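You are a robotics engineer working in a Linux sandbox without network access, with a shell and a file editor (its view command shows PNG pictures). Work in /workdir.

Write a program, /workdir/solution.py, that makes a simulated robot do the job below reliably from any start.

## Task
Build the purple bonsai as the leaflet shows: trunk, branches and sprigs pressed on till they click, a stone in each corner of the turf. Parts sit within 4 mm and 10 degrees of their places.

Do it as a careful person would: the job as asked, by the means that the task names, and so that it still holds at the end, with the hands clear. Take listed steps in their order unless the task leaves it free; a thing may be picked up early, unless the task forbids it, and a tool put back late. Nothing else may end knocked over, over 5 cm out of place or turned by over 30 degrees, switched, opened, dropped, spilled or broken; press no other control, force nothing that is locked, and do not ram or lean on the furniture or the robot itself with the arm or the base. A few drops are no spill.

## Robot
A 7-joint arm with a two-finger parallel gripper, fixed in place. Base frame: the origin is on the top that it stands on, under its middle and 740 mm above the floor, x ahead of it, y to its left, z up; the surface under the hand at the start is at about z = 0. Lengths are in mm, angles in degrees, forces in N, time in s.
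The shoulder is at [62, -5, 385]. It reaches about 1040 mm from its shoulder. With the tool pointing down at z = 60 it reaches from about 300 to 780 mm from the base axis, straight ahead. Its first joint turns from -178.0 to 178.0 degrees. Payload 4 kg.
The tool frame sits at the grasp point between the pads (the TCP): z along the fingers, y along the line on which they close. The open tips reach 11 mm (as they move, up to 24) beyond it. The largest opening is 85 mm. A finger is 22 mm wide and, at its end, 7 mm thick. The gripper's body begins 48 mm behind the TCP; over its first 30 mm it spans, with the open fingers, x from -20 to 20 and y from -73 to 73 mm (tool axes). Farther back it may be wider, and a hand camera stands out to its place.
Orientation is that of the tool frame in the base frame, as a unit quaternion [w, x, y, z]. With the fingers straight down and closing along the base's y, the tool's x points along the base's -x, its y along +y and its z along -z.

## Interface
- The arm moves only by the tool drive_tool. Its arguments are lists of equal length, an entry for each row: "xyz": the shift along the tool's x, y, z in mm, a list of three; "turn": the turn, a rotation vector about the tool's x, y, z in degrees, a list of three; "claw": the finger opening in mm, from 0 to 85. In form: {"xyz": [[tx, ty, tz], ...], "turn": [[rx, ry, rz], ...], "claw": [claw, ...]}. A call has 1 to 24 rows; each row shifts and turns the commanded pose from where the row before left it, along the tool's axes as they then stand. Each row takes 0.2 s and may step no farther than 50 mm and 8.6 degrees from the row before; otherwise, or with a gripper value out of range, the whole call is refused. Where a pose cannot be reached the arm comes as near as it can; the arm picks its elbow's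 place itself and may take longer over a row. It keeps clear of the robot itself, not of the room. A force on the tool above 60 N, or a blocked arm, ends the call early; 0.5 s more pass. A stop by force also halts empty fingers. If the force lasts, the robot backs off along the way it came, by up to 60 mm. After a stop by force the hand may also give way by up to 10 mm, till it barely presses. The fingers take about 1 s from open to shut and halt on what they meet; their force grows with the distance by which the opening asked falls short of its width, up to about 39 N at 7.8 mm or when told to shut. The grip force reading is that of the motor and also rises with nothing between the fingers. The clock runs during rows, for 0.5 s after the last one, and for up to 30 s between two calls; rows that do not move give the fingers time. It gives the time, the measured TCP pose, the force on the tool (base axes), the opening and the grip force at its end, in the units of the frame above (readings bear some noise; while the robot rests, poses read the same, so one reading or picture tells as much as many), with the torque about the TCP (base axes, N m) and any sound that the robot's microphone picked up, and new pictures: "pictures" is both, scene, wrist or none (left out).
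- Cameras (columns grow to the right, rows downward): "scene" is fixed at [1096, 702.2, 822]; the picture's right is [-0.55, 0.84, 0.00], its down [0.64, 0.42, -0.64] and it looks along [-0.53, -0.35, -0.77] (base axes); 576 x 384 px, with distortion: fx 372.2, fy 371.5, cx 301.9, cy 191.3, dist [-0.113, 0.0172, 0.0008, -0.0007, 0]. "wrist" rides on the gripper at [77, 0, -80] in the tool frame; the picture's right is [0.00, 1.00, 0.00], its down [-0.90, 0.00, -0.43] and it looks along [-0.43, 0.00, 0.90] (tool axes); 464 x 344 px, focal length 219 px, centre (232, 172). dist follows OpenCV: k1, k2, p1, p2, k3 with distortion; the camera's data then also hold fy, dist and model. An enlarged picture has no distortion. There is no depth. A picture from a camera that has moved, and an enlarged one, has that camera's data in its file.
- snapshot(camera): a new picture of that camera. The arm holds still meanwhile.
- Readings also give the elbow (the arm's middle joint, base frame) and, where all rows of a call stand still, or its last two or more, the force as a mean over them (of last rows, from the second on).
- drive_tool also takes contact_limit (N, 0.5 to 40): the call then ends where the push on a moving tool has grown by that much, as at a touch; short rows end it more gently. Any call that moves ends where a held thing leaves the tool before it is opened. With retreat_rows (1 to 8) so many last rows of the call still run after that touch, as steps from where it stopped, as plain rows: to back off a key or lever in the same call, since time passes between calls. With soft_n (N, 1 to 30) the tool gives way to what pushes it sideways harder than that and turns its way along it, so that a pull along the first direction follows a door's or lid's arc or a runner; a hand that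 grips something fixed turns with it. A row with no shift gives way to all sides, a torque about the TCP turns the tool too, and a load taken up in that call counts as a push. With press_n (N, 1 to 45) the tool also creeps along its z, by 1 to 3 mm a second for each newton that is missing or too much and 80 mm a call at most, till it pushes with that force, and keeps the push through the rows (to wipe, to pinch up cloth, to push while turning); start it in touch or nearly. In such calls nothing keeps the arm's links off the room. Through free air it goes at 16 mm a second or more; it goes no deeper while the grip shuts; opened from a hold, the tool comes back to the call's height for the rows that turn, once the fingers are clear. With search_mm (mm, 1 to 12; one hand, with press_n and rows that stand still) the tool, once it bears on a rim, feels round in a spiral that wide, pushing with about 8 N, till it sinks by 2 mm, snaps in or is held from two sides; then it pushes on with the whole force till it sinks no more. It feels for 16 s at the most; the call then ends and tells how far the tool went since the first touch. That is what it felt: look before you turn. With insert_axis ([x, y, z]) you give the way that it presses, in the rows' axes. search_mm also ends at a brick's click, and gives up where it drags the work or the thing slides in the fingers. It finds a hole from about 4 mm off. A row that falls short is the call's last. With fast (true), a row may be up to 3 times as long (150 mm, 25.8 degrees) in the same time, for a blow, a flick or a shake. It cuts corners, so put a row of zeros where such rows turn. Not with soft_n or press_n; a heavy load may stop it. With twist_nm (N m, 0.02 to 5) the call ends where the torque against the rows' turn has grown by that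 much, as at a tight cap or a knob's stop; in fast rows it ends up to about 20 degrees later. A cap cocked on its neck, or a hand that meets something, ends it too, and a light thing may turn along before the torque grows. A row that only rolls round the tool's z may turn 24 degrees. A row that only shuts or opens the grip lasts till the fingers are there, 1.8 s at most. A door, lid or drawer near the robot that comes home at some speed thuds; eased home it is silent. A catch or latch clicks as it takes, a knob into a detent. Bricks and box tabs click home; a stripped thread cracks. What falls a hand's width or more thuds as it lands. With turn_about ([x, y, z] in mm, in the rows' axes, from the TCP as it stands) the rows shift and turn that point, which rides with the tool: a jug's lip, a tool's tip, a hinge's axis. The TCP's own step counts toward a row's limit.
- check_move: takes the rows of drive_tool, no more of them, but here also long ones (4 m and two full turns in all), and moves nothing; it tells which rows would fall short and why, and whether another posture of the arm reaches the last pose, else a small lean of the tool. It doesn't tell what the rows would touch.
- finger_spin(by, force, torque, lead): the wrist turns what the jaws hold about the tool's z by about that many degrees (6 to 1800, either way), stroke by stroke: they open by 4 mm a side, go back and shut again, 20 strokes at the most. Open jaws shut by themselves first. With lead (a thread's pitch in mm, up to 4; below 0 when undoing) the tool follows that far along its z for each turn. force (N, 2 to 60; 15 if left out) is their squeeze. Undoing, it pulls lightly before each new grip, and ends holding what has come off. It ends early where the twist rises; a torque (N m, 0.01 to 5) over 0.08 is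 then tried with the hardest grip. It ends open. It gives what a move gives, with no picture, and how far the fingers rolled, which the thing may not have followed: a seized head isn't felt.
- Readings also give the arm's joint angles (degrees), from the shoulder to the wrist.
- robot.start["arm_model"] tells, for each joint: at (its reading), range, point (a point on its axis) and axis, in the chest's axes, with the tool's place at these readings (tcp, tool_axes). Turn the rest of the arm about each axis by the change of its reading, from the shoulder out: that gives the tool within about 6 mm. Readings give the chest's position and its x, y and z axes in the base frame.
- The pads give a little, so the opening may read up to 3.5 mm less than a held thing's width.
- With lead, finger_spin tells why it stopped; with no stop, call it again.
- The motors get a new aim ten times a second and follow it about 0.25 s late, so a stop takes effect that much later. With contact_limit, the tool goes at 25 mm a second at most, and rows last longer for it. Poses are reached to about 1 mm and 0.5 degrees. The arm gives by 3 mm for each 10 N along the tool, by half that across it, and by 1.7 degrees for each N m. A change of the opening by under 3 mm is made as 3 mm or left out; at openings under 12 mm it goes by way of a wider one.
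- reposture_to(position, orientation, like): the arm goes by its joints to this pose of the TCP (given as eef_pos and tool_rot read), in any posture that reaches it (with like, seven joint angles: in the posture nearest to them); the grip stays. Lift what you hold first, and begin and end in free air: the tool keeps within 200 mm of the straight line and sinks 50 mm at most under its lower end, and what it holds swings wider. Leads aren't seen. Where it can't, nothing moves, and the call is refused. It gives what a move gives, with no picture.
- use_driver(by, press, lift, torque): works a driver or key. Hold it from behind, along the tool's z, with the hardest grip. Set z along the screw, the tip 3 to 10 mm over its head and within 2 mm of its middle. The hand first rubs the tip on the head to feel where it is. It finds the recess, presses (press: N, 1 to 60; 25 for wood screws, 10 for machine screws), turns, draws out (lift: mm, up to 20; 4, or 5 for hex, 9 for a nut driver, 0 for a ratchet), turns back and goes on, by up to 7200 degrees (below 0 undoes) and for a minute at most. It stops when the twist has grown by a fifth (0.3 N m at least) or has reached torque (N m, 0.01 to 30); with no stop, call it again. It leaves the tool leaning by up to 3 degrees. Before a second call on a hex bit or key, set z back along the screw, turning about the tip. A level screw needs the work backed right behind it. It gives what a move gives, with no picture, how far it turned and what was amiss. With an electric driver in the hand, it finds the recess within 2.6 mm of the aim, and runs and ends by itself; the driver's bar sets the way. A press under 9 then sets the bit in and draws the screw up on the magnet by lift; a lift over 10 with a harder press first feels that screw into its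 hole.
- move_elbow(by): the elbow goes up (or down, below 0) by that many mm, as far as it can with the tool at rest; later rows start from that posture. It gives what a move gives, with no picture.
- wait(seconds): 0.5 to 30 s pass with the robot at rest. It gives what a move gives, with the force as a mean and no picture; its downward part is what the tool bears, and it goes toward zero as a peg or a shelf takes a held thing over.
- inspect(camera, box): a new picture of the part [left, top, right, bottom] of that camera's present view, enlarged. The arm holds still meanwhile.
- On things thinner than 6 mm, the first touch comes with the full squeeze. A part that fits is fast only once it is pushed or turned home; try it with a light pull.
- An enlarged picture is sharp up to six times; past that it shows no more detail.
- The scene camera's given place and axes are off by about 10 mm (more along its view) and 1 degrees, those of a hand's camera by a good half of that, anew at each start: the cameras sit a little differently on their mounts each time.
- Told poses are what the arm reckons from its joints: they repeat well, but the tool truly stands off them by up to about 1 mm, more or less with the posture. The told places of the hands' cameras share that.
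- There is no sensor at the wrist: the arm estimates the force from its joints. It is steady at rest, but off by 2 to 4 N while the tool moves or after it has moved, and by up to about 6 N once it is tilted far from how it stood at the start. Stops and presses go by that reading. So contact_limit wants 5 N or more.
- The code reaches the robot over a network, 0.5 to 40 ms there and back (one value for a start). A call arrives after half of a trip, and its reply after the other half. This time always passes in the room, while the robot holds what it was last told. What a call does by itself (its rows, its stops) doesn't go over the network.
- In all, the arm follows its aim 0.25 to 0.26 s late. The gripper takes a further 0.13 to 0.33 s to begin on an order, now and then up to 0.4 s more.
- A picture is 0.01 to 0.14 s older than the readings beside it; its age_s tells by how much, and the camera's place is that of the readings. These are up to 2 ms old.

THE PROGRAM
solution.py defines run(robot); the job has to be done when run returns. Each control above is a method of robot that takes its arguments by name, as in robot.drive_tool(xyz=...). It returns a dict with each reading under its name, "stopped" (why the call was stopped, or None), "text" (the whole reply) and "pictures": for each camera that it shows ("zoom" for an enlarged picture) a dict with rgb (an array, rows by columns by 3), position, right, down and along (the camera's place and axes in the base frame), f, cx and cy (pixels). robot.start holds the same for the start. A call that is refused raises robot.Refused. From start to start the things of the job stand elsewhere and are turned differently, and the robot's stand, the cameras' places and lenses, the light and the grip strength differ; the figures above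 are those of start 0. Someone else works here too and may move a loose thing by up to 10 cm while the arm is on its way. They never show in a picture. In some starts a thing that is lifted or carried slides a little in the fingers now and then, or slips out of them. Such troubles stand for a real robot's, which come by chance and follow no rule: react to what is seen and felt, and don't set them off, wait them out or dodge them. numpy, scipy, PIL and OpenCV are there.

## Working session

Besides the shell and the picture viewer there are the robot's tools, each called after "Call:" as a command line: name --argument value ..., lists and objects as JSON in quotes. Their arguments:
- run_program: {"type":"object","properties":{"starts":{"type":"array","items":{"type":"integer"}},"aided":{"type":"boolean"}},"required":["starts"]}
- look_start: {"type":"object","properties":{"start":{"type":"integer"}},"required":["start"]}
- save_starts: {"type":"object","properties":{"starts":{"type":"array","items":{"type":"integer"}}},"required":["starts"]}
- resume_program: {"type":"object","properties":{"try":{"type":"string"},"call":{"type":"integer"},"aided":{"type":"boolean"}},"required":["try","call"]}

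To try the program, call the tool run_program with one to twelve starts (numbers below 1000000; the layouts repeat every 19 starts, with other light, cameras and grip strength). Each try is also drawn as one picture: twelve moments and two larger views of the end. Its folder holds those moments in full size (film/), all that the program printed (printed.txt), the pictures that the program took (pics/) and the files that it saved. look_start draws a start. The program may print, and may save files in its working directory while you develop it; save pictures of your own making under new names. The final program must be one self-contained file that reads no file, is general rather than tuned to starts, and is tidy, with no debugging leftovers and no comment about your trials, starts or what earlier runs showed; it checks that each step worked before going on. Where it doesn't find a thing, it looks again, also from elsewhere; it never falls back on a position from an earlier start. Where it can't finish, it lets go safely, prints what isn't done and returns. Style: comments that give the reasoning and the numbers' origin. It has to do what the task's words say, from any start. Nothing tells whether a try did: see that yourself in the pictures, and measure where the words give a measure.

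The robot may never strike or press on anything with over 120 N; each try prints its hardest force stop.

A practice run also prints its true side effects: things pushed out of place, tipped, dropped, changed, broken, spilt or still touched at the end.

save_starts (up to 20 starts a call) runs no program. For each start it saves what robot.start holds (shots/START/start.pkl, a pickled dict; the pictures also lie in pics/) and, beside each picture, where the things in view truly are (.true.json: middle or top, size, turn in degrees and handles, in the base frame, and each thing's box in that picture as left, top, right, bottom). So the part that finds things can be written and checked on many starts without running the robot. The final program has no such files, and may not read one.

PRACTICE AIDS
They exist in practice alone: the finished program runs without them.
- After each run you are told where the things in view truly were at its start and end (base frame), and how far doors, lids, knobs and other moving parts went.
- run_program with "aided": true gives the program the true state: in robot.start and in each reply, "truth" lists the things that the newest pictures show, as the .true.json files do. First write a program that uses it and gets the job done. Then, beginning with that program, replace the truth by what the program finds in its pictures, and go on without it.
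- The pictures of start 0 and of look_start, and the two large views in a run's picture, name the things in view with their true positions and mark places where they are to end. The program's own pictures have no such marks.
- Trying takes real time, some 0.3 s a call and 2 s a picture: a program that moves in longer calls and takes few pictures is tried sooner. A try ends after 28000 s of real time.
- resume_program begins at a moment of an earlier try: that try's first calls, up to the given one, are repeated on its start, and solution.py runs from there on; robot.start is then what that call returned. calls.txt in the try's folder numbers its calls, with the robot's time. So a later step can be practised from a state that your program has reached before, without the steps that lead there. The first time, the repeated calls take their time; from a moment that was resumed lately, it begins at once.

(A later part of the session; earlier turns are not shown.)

View /workdir/tmp/a.png

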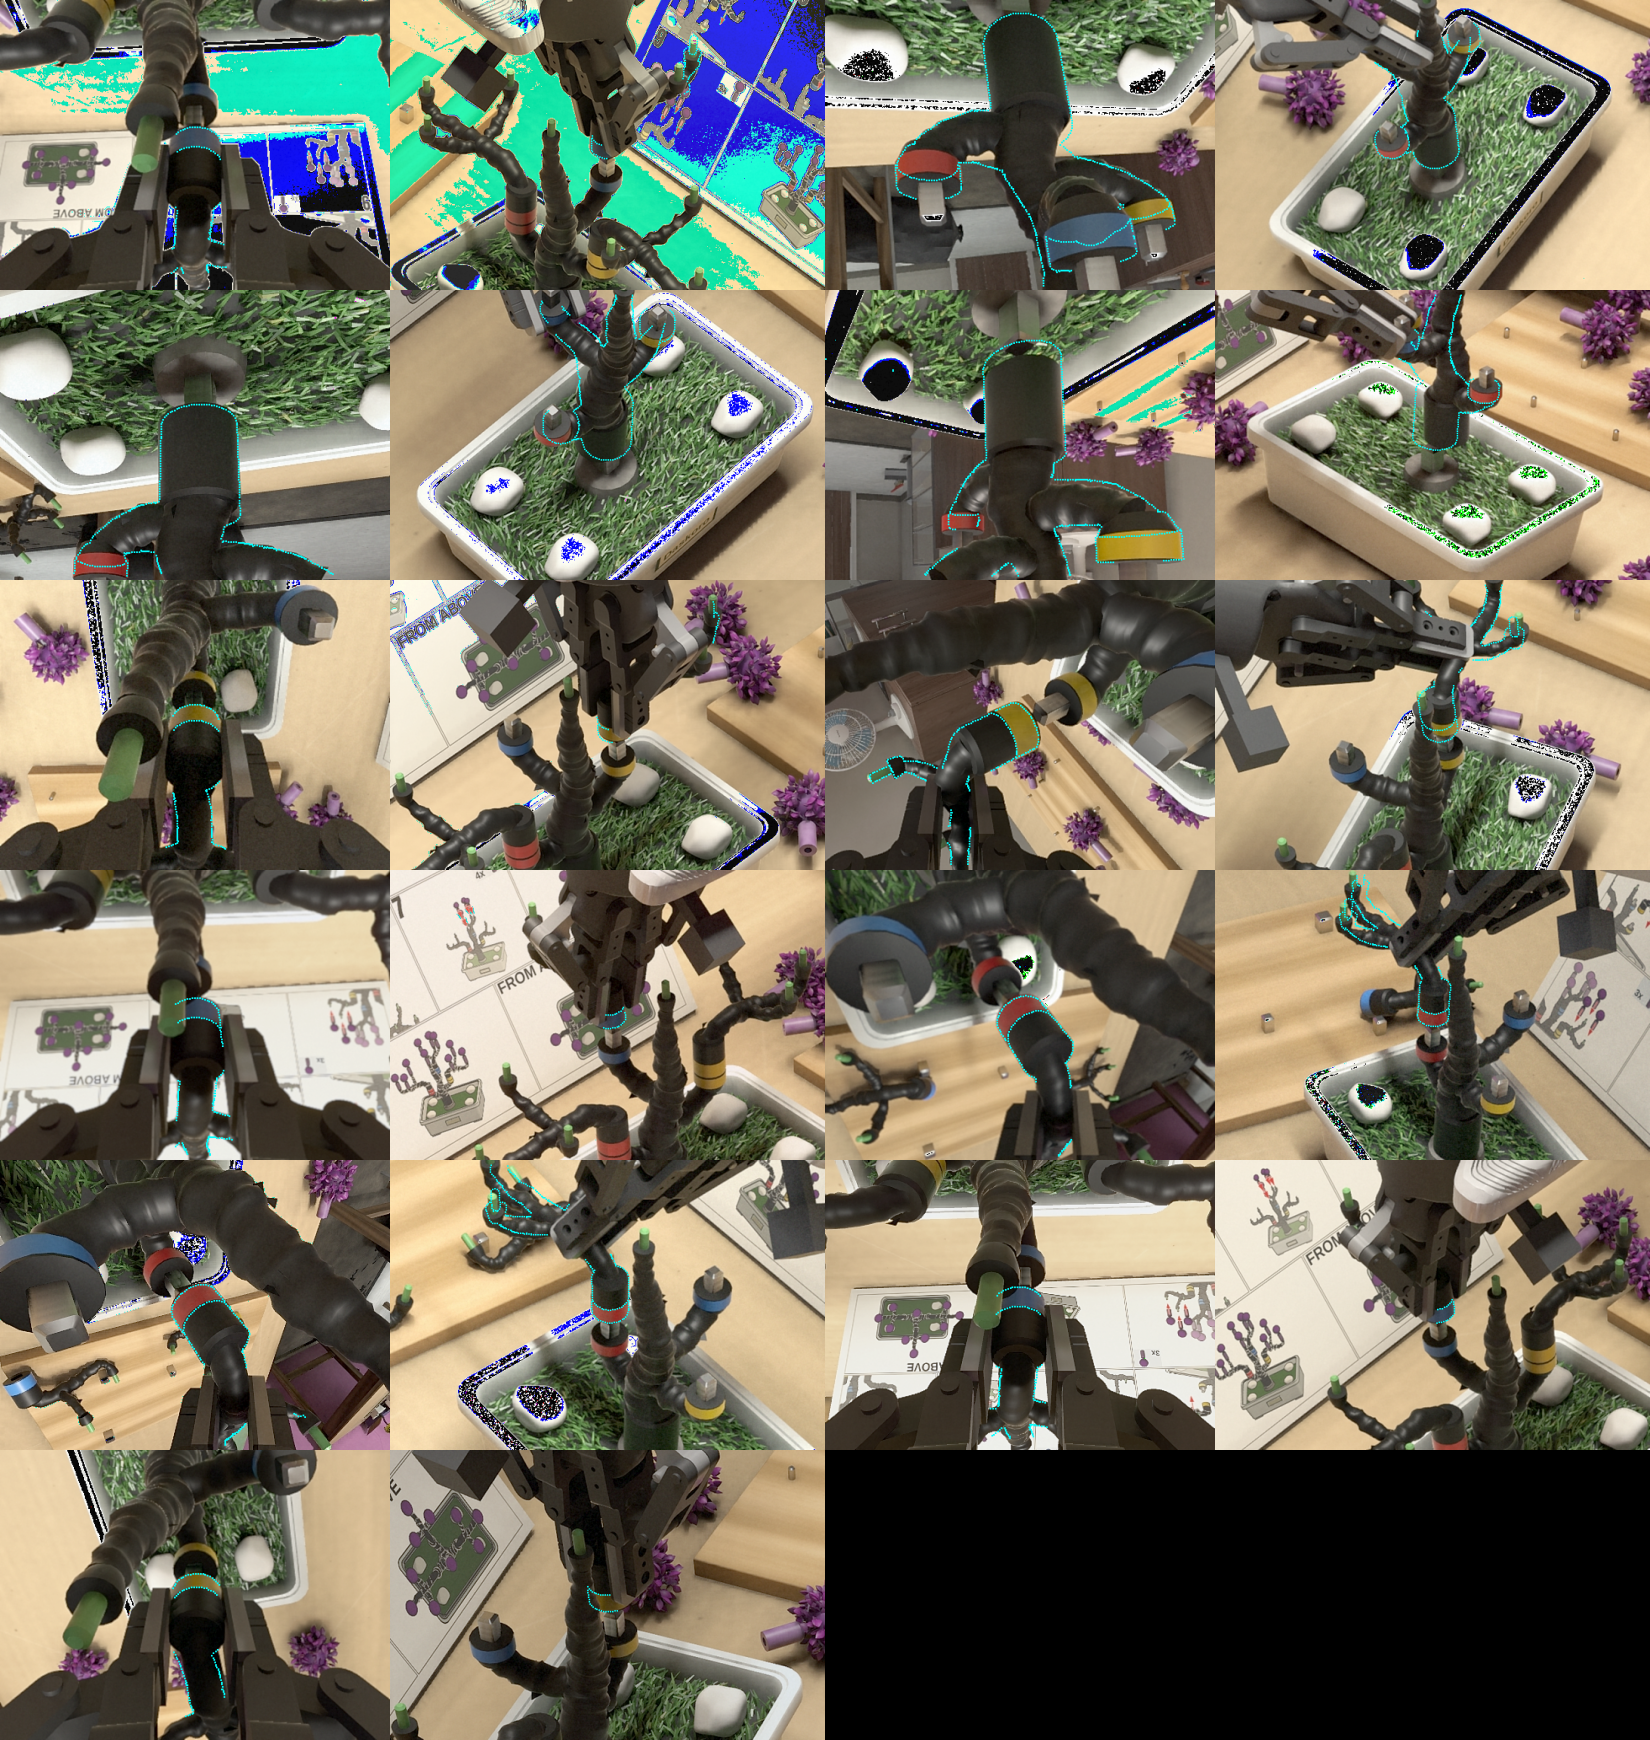

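```bash
cd /workdir && cmp solution.py exp/final_059.py && echo same && wc -l src/* solution.py && cat tmp/y1.py && cat tmp/chk2.py
```

```text
same
   106 src/00_head.py
    25 src/05_dev.py
    93 src/10_kin.py
   399 src/20_vision.py
    68 src/30_hand.py
    52 src/39_limbs.py
   288 src/40_parts.py
   218 src/50_plan.py
   164 src/60_arm.py
   105 src/70_find.py
   307 src/72_find_parts.py
   324 src/80_bench.py
   415 src/85_hold.py
   376 src/90_job.py
  2827 solution.py
  5767 total
import sys; sys.path[:0]=['/workdir','/workdir/tmp']
from dev import *
import dev,os
dev.log=lambda *a:None
CASES=pickle.load(open('/workdir/tmp/yaw.pkl','rb')); JOBS={}
def setup(c):
    if c['run'] not in JOBS: JOBS[c['run']]=loadjob(c['run'],'bench')
    job,steps=JOBS[c['run']]; L=c['L']; job.planter.pose=L['planter'].copy(); job.built=[]
    for s in steps: s.measured=None
    for name,seat in L['built']:
        s=[s for s in steps if s.name==name][0]; s.measured=seat; job.built.append(s)
    step=[s for s in steps if s.name==L['step']][0]
    h=Part(step.kind,L['held'].copy(),hold_play(step.kind)); h.held=True; h.pivot=L['pivot']; job.held=h
    m,n=(dict(x,gains=np.ones(3)) for x in c['meta']); w=View(m,hand_body(m['opening']),m['tool'],inv(m['tool'])@m['pose']); s=View(n,robot_body(KIN,n['q'],n['opening']),n['arm_tool']); s.pose=n['pose']
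    job.arm.mount=inv(w.tool)@w.pose; w.number=c['k']
    return job,step,L,[w,s]
def err(c,job,views): return (azimuth_of((views[0].tool@job.held.pose)[:3,0])-c['yaw']+45)%90-45
if __name__=='__main__':
    ims=[];E=[]
    for c in CASES:
        job,step,L,views=setup(c); e0=err(c,job,views)
        t,_=job.measure_mates(L['place'],views,60); e=err(c,job,views); E.append((e0,e))
        if abs(e)>1.6:
            print(c['run'],c['name'],c['k'],'%.1f -> %.1f'%(e0,e),job.held.seen_in,'%.2f'%job.held.match,'tool z',views[0].tool[:3,2].round(1))
            ims.append(np.hstack([cv2.resize(show(draw(v,[job.held])),(w,290),interpolation=cv2.INTER_AREA) for v,w in zip(views,(390,435))]))
    print(np.std(E,0).round(2))
    if len(ims)%2: ims.append(0*ims[0])
    cv2.imwrite('/workdir/tmp/a.png',np.vstack([np.hstack(ims[i:i+2]) for i in range(0,len(ims),2)]))
import sys,re,numpy as np
# every listed part against its nominal place in the planter's frame, and sprigs also against their own branch
rot=lambda a:np.array([[np.cos(np.radians(a)),-np.sin(np.radians(a))],[np.sin(np.radians(a)),np.cos(np.radians(a))]])
w=lambda a:(a+180)%360-180
ST={'long':((-50,0),180,62,[(100,0,44),(57,34,56),(52,-34,62)],(-98,0)),'short':((32,0),0,82,[(84,0,42),(40,-34,54),(42,34,60)],(71.5,0)),'forked':((-12,42),90,102,[(72,0,44),(26,31,58),(30,-31,62)],(-13.3,76))}
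for line in sys.stdin:
    if 'planter' not in line: continue
    T=[(n.strip(),np.array(eval(p)),float(a)) for n,p,a in re.findall(r'([a-z ]+) middle (\[[^\]]+\]), turned (\S+) degrees',line)]
    _,P,A=T[0]; L=lambda p:np.r_[rot(-A)@(p-P)[:2],p[2]]
    st=[(np.linalg.norm(np.abs(L(p)[:2])-[74,34]),w(a-A),p[2]) for n,p,a in T if 'stone' in n]
    nom=[('trunk',np.array([-10,-12,260.6]))]+[(k,np.r_[np.array(b)+rot(az)@pin[:2],64.6+z+pin[2]+30]) for k,(b,az,z,pins,_) in ST.items() for pin in pins]
    dev=[]
    for n,p,a in T:
        if 'sprig' in n:
            d=[np.linalg.norm(L(p)-q) for _,q in nom]; dev.append((nom[int(np.argmin(d))][0][0]+str(int(np.argmin(d))),round(float(min(d)),1)))
    print(line.split()[0],'stones worst %.1f mm %.0f deg'%(max(x[0] for x in st),max(abs(x[1]) for x in st)),len(st),'| turns',[int(w(a-A)) for n,p,a in T if 'branch' in n or 'trunk' in n],
      'off',[round(float(np.linalg.norm(L(p)[:2]-ST[n.split()[0]][4])),1) for n,p,a in T if 'branch' in n],'| sprigs',' '.join('%s:%.1f'%d for d in sorted(dev)))
```

```bash
cd /workdir && cat src/90_job*
```

```text
# ---------------------------------------------------------------- building

FAULTS = (Trouble, ValueError, IndexError)  # the latter two come from fits that find nothing to go by
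PATIENCE = 30  # how many mishaps are put right before the job is given up


class Guess:
    """The odds of where a held part's home truly is, from where the cameras put it. They err most along the hand
    camera's line of sight. Touches narrow it down: a peg slides in from 1 mm off, from 2.5 mm off it still gets
    2.2 mm deep into the socket's mouth, and from 7.5 mm off a pin misses a stem altogether."""

    AXIS = np.arange(-11, 11.1, 0.5)
    HOMES = block(AXIS, AXIS, AXIS).reshape(-1, len(AXIS), 3)  # places x heights

    def __init__(self, depth, sight, along, across):
        self.flat = depth + 0.8  # the height over home at which the part's flat end is felt to bear on the peg
        spread = along ** 2 * np.outer(sight, sight) + np.diag([across, across, 1.2]) ** 2
        self.odds = (1 + np.sum(self.HOMES @ np.linalg.inv(spread) * self.HOMES, -1) / 6) ** -4.5

    def best(self):
        """The place that is most worth trying."""
        off = cdist(self.HOMES[:, 0], self.HOMES[:, 0])
        k = np.argmax((np.exp(-off ** 2) + 0.1 * (off < 2.5) - 0.3 * (off > 7.5)) @ self.odds.sum(1))
        return np.average(self.HOMES[k], 0, self.odds[off[k] < 1.5].sum(0))

    def stuck_at(self, place):
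        off = norm(self.HOMES[..., :2] - place[:2])
        height = self.HOMES[..., 2] + self.flat - 2.2 * np.exp(-(off / 2.6) ** 8)
        self.odds *= (np.exp(-0.5 * ((place[2] - height) / 0.5) ** 2) * (off < 8.3) + 0.03) * (1 - 0.85 * np.exp(-off ** 4))

    def missed_at(self, place):
        self.odds *= (norm(self.HOMES[..., :2] - place[:2]) > 6.8) + 0.01


class Job(Handler):
    mishaps = 0

    def line_up(self, step, place):
        """Brings the held part 8 mm over its peg and measures both: the hand camera sees finely across its line of
        sight, the scene camera makes up for the rest. Returns the tool pose at which the part is home,
        and a guess at its error."""
        arm, held, height = self.arm, self.held, step.depth + 8
        arm.glide(shifted(self.planter.pose @ place @ inv(held.pose), height * UP), 8)
        DEV["tag"] = "lineup"  # DEV
        radius = {SPRIG: 30, STONE: 70}.get(step.kind, 60)
        views = [arm.look(apply(self.planter.pose @ place, [0, 0, height]), radius, camera) for camera in ("wrist", "scene")]
        before = held.pose  # DEV
        save("lineup%d" % views[0].number, dict(held=held.pose, pivot=held.pivot, planter=self.planter.pose, place=place, step=step.name, built=[(s.name, s.measured) for s in self.built], opening=arm.opening, truth=DEV.get("truth")))  # DEV
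        target, doubt = self.measure_mates(place, views, radius)
        log("line up: held", (held.pose - before)[:3, 3], rotvec(held.pose[:3, :3] @ before[:3, :3].T), "match %.2f" % held.match, held.seen_in, "target", ((target.pose - self.planter.pose) @ place)[:3, 3], "match %.2f" % target.match, target.seen_in, "doubt", doubt, "pic", views[0].number); note_truth(held, arm.tool)  # DEV
        sight = unit(arm.tool[:3, :3] @ (held.pose - arm.mount)[:3, 3])
        return (target.pose if target.match > 0.3 else self.planter.pose) @ place @ inv(held.pose), Guess(step.depth, sight, *doubt)

    def measure_mates(self, place, views, radius):
        """Fits the held part and the tree: first as a whole, then only round the place, as each joint has some play.
        Returns the tree, and how far the two may be off along and across the hand camera's line of sight."""
        held, (wrist, scene) = self.held, views
        target = self.assembly((2, 2, 0.7, 0.2, 0.2, 0.7), place[:3, 3])

        def register(play, focus, reaches):
            """Lays the scene camera's picture on the tree as the hand camera has it. Returns whether they agree."""
            view, tree = scene.behind([held]), Body(target.shape, target.pose, pivot=target.pivot)
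            view.play, tree.focus = play * SCENE_PLAY, focus
            fit([tree], [view], reaches)
            scene.pose, scene.play = view.fitted, SCENE_PLAY / 2
            log("   registered %.2f" % tree.match, tree.seen); DEV.setdefault("reg", []).append((tree.match, tree.seen))  # DEV
            return tree.match > 0.3 or tree.seen < 100

        fit_across([target], wrist.behind([held]), (5, 3, 2, 1.2))
        self.planter_in_doubt = not register(2, np.inf, (6, 4, 2.5, 1.5, 1))
        target.play, target.focus, held.play = 0.6 * target.play, radius, hold_play(held.kind)
        if held.kind is not SPRIG:
            fit([held, target], views, (6, 5, 4, 3, 2, 1.2, 0.8, 0.6))
            return target, (3, 1.5)
        fit_across([held, target], wrist, (6, 5, 4, 3, 2, 1.2, 0.8, 0.6))
        register(1, 40, (3, 2, 1.2, 0.8, 0.6))
        shift = None if self.planter_in_doubt else find_stem(scene, held, wrist.pose[:3, 3])
        if shift is not None:
            target.pose = shifted(target.pose, -shift)
        return target, (3.5 if shift is None else 1.5, 0.6 if target.match > 0.3 and min(*held.seen_in, *target.seen_in) > 18 else 1.5)

    def touch_down(self, step, at):
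        """Lowers the held part till it meets something, and sees whether a light push takes it on. Returns the tool's
        pose at the touch."""
        arm = self.arm
        arm.aim = arm.tool
        arm.glide(shifted(at, (step.depth + 3.5) * UP), 3)
        heights = np.r_[step.depth + np.arange(2, -4, -1), np.arange(step.depth - 5, -6, -2)]
        arm.drive([shifted(at, height * UP) for height in heights], contact_limit=6)
        touch = arm.tool
        log("touch at", (arm.tool - at)[:3, 3])  # DEV
        for force in (7, 11):  # it may only have met the socket's chamfer; while it sinks, it is on its way
            if (arm.tool - at)[2, 3] > step.depth / 3 and arm.opening > 2.5 and (force == 7 or (touch - arm.tool)[2, 3] > 1.2):
                arm.push(force)
                log("pushed to", (arm.tool - at)[:3, 3])  # DEV
        return touch

    def enter(self, step, home, guess, wary):
        """Gets the held part onto its peg and, if the grip allows, presses it home. Returns whether it may be let go.
        While it bears on the peg's end, it is lifted and tried a little aside: rubbing would drag the planter or tip
        the part. A sprig that is all the way down and stands a full push with no click is on the twig beside its pin."""
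        arm, clicks, sprig, unloaded = self.arm, self.arm.clicks, step.kind is SPRIG, self.arm.force[2]
        for _ in range(10):
            aside = guess.best()
            log("aimed", aside)  # DEV
            at = shifted(home, aside)
            touch = self.touch_down(step, at)
            if arm.clicks == clicks and not self.holding():
                raise Trouble(f"the {step.kind.name} has slipped out of the fingers")
            height, slid = (arm.tool - at)[2, 3], False
            on = arm.clicks > clicks or -4 < height < 0.55 * step.depth and (not sprig or norm(aside[:2]) < 2 or self.sits(step))
            if on and (sprig or off_axis(inv(self.held.pose)) < 16.5):  # as by the trunk's stem; from farther out a press would tilt it
                slid = arm.press((9, 13, 17, 22, 28), clicks, min(arm.tool[2, 3] - 3.5, at[2, 3] - 2.5))
            step.fast, on = arm.clicks > clicks, on and (not sprig or slid or height > 1.5)
            if step.fast or on and not (sprig and wary) and self.sits(step):
                return True
            if height > 0.55 * step.depth:
                arm.line(shifted(arm.aim, max(step.depth + 5 - height, 5) * UP), 4)
                guess.stuck_at((touch - home)[:3, 3])
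                continue
            if self.jams(step.depth + 5 - (arm.tool - at)[2, 3], unloaded):
                return True
            if on:
                break
            guess.missed_at((touch - home)[:3, 3])
        return False

    def jams(self, rise, unloaded):
        """Lifts the held part, unless it jams on its peg: from 12 N on, a pull would tip the planter. The force
        reading wanders by 4 N, and each stage of 5 mm adds 10 N at most."""
        arm, low = self.arm, self.arm.aim
        for height in np.linspace(0, rise, int(np.ceil(rise / 5)) + 1)[1:]:
            arm.line(shifted(low, height * UP), 2.5)
            if arm.force[2] < unloaded - 7:
                log("JAMS", height, unloaded)  # DEV
                arm.line(arm.tool, 2)
                return True
        return False

    def sits(self, step):
        """Whether the held part, which has not clicked, is on its peg. The hand sinks just as far if a branch tips in
        the fingers, or if a sprig slides down beside its pin and leaves the green bare."""
        DEV["tag"] = "sits"  # DEV
        arm, held, seat = self.arm, self.held, self.planter.pose @ step.seat
        if step.kind is SPRIG:
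            pin = apply(seat, np.outer((5, 7, 9), UP))
            shown = [arm.look(pin[1], 30, camera).probe("green", pin, 2.5).mean() for camera in ("wrist", "scene")]
            log("pin shows", shown)  # DEV
            return max(shown) < 0.2
        found = find_in_hand(held, arm.look(apply(arm.tool, held.middle), held.kind.reach + 12), arm.opening)
        log("sits", found, "%.1f %.1f" % gap(arm.tool @ held.pose, seat))  # DEV
        return not found or np.all(np.less(gap(arm.tool @ held.pose, seat), (step.depth - 3, 12)))

    def approach(self, step, costs):
        """Carries the held part over its place, and returns which of the step's ways it is to be left in."""
        self.watch_planter()
        for _ in range(2):  # a part that has slid in the fingers on the way wants another pose of the hand
            before = self.held.pose
            way = self.bring(self.planter.pose @ step.seat @ step.ways, costs, step.kind is SPRIG)
            self.measure_held(rough=step.kind is SPRIG)  # it was seen after the pick, and touch can make up for a little
            if np.all(np.less(gap(before, self.held.pose), (4, 6))):
                break
        return step.ways[way]

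    def put(self, step):
        """Leaves the held part in its place. If a sprig will not go on, the hand comes from another side, where the
        cameras err otherwise. With no click, it is let go only where they can see that it is on."""
        arm, costs = self.arm, 2 * step.ways[:, 2, 3]
        for tries in range(3):
            way = self.approach(step, costs)
            home, guess = self.line_up(step, step.seat @ way)
            if step.kind is STONE:
                arm.aim = arm.tool
                arm.line(shifted(home, -0.8 * UP), 2, contact_limit=10)  # let go in the air, it spins
                log("stone left at", (arm.tool - home)[:3, 3], way[2, 3])  # DEV
                break
            blind = self.blindness(home[None], arm.joints[None], self.planter.pose @ step.seat, self.obstacles())[0] > 2
            if self.enter(step, home, guess, wary=tries == 0 or blind):
                break
            arm.line(shifted(arm.aim, (home[2, 3] + LIFT - arm.aim[2, 3]) * UP), 4)
            self.measure_held(rough=step.kind is SPRIG)
            costs = costs + 5 * short_of(angle_between(step.ways[:, :3, 0], way[:3, 0]), 60)
        else:
            raise Trouble(f"the {step.name} does not go on")
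        self.let_go(upward=step.kind is SPRIG)
        self.built.append(step)

    def slipped_over(self, step):
        """Whether the fingers have lost a part over its peg. The arm goes on for a quarter of a second after that."""
        if self.held is None or step.kind is STONE or self.holding():
            return False
        off = (self.arm.tool @ self.held.pose - self.planter.pose @ step.seat)[:3, 3]
        return norm(off[:2]) < 35 and off[2] < 2 * LIFT

    def claim(self, step):
        """Checks whether a part has dropped into its place. If so, a click that no other part accounts for was its own."""
        self.built.append(step)
        self.check(step)
        step.fast = self.arm.clicks > sum(other.fast for other in self.built if other.kind is not STONE)

    def restock(self, step):
        """Finds all the parts anew. One that is missing, or is found at this step's peg, may sit on it already."""
        self.survey()
        seated = Part(step.kind, self.planter.pose @ step.seat)
        if step.kind is not STONE:
            self.loose = [part for part in self.loose if part.kind is not step.kind or not part.is_at(seated)]
            if self.count(step.kind) < KIT[step.kind]:
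                self.claim(step)

    def press_from_above(self, step):
        """The pads slide on a smooth part from about 20 N on. Fingertips that stand on it need no friction."""
        arm, presses, clicks = self.arm, step.kind.presses, self.arm.clicks
        width, obstacles = presses["width"][0], self.obstacles()
        opening = width + 8 * (width > 0)
        tools = shifted(self.planter.pose @ step.seat @ presses["tool"], 5 * UP)
        cost, q = rate_grips(self.kin, obstacles, tools, np.full(len(tools), opening), 0, arm.joints, 0)
        cost += presses["cost"]
        log("presses", np.sort(cost)[:4], np.argmin(cost))  # DEV
        arm.grip(opening)
        k = self.travel(q, way_back(tools), cost, obstacles)
        if k is None:
            raise Trouble(f"the {step.name} cannot be reached from above")
        arm.glide(tools[k] @ pose([0, 0, -15]), 12)
        arm.line(tools[k], 3, contact_limit=10)
        if width:  # shut any sooner or any farther, the fingers would ride up on a limb and tilt it
            arm.grip(width + 3)
            arm.push(8)
            arm.grip(width - 1 if width > 12 else 0)
        arm.press((8, 14, 20, 27, 35, 45), clicks, arm.tool[2, 3] - 12)
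        step.fast = arm.clicks > clicks
        arm.grip(opening)
        arm.line(way_back(arm.aim), 18)

    def check(self, step, limits=(3, 5)):
        """Measures a part against the planter: a stone to see that it is in its place, a trunk or a branch because
        its turn matters for the parts that go on it. What is not there counts as loose again. Of the 4 mm and
        10 degrees that are allowed, the limits keep some for the error of measuring."""
        DEV["tag"] = "after"  # DEV
        kind, views = step.kind, []
        # From over 50 degrees up, a sprig's crown hides its stem.
        aim, elevations = (10 * UP, (40, 30, 20)) if kind is SPRIG else (kind.middle, (88, 70, 55))
        middle = apply(self.planter.pose @ step.seat, aim)
        play = (3, 3, 0.3, 0.5, 0.5, 8) if kind is STONE else (0.6, 0.6, 0.6, 0.7, 0.7, 2) if step.fast else (1, 1, 4, 2, 2, 2)
        for count in range(4):
            self.vantage(middle, 250, views, elevations, steep=kind is STONE and not views)
            views.append(self.arm.look(middle, kind.reach + 55))
            if count:
                part = Part(kind, self.planter.pose @ step.seat, play)
                self.built.remove(step)
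                part.pivot, base = np.zeros(3), self.assembly((2, 2, 0.3, 0.05, 0.05, 1))
                part.views = self.screened(views, pot=False)
                self.built.append(step)
                fit([part, base], views, (6, 4, 3, 2, 1.2, 0.8, 0.6))
                seen = inv(base.pose) @ part.pose
                log("check", (seen - step.seat)[:3, 3], rotvec(seen[:3, :3] @ step.seat[:3, :3].T), "match %.2f %.2f" % (part.match, base.match), "presence %.2f" % presence(part, part.views), "base", (base.pose - self.planter.pose)[:3, 3]); note_truth(part)  # DEV
                if base.match < 0.3:
                    self.follow_planter(views)
                elif part.match > 0.4:
                    break
        if not step.fast:  # till it is pressed, it may stand some way up its peg
            seen = shifted(seen, -np.clip((seen - step.seat)[2, 3], 0, step.depth / 2) * UP)
        placed = np.all(np.less(gap(seen, step.seat), limits if kind is STONE else (3.2, 6.5)))
        shown = presence(part, part.views)
        if placed and part.match > max(0.37 - 0.4 * shown, 0.2):  # amid the tree, one of the two signs may be weak
            if step.fast and kind in BLACK_KINDS:
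                step.measured = seen
                if base.match > 0.45:
                    self.planter.pose = base.pose
                    self.tune_scene()
        elif kind is STONE or not step.fast or kind is SPRIG and shown < -0.2:
            self.built.remove(step)
            step.fast = kind is STONE
            self.loose.append(Part(kind, part.pose))
            raise Trouble(f"the {step.name} is not in its place")

    def review(self):
        """Looks over the whole tree: a falling part may have moved a stone, or the hand may have brushed a sprig off."""
        DEV["tag"] = "review"  # DEV
        views = self.look_round(apply(self.planter.pose, [0, 0, 200]), 330, 170, 3, (55, 42, 30))
        self.follow_planter(views)
        for step, part in list(zip(self.built, self.tree())):
            if step.kind is SPRIG:  # DEV
                log("review", step.name, "%.2f" % presence(part, views))  # DEV
            if step.kind is STONE or step.kind is SPRIG and presence(part, views) < 0.3:
                self.attempt(self.check, step, (3.8, 8.5), tries=1)

    def fit_on(self, step):
        """Does what is left to do of a step."""
        if step not in self.built and (self.stock_in_doubt or any(self.count(kind) < self.counted[kind] for kind in KIT)):
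            self.restock(step)
        if step not in self.built:
            self.fetch(step)
            dump(self, "held%d" % len(self.built))  # DEV
            try:
                self.put(step)
            except Trouble:
                if not self.slipped_over(step):
                    raise
                self.let_go(upward=step.kind is SPRIG)
                self.claim(step)
        if not step.fast:
            dump(self, "set%d" % len(self.built))  # DEV
            self.press_from_above(step)
        if step.kind is not SPRIG or not step.fast:
            self.check(step)
        if not step.fast:
            raise Trouble(f"the {step.name} does not click")

    def attempt(self, action, *arguments, tries=6):
        """Tries an action till it works, putting right what goes wrong in between."""
        for _ in range(tries):
            try:
                self.recover()
                return action(*arguments)
            except FAULTS as trouble:
                log("TROUBLE", trouble); isinstance(trouble, Trouble) or log(traceback.format_exc())  # DEV
                self.surveyed and dump(self, "trouble%d" % self.mishaps)  # DEV
                self.stock_in_doubt |= isinstance(trouble, Blocked)  # something is not where it is thought to be
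                self.mishaps += 1
                if self.mishaps >= PATIENCE:
                    raise

    def left(self, steps):
        return [step for step in steps if not (step in self.built and step.fast)]

    def build(self, steps):
        """A step that will not work is tried again in the next round, when the table is clearer."""
        if RESUME: self.attempt = lambda *a, f=self.attempt, **k: delattr(self, "attempt")  # DEV
        self.attempt(lambda: self.survey(self.calibrate()), tries=3)
        if not self.counted:
            raise Trouble("the parts are not to be found")
        dump(self, "bench")  # DEV
        for _ in range(3):
            for step in self.left(steps):
                if steps.index(step) > STOP: return  # DEV
                if steps.index(step) in SKIP: continue  # DEV
                if step.mate is None or not self.left([step.mate]):
                    log("=====", step.name)  # DEV
                    self.attempt(self.fit_on, step)
                    dump(self, "done%d" % steps.index(step))  # DEV
            self.attempt(self.review, tries=2)
            if SKIP: return  # DEV
            if not self.left(steps):
                return

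    def leave(self):
        """Empties the hand and takes it well away from the tree."""
        try:
            if self.holding():
                self.lay_down()
            self.held = None
            self.vantage(apply(self.planter.pose, [0, 0, 150]), 400)
        except FAULTS:
            if self.holding():  # set it down right here
                self.arm.line(shifted(self.arm.aim, -self.arm.aim[2, 3] * UP), contact_limit=5)
                self.let_go()


def run(robot):
    DEV["robot"] = robot; DEV["start"] = robot.start  # DEV
    if RESUME: robot = Resumed(robot)  # DEV
    steps, job = leaflet_steps(), Job(robot)
    if RESUME: job = load(robot.real, RESUME, steps)  # DEV
    HOOK(job, steps)  # DEV
    try:
        job.build(steps)
    except FAULTS as trouble:
        print("Stopped:", trouble)
    except Exception as e: print(repr(e)); log(traceback.format_exc())  # DEV
    save("views", DEV["views"])  # DEV
    if job.surveyed:
        with suppress(*FAULTS):
            job.leave()
    left = [step.name for step in job.left(steps)]
    print(len(left), "left,", job.mishaps, "mishaps"); return  # DEV
    print("Not done: " + ", ".join(left) if left else "The bonsai is built.")
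```

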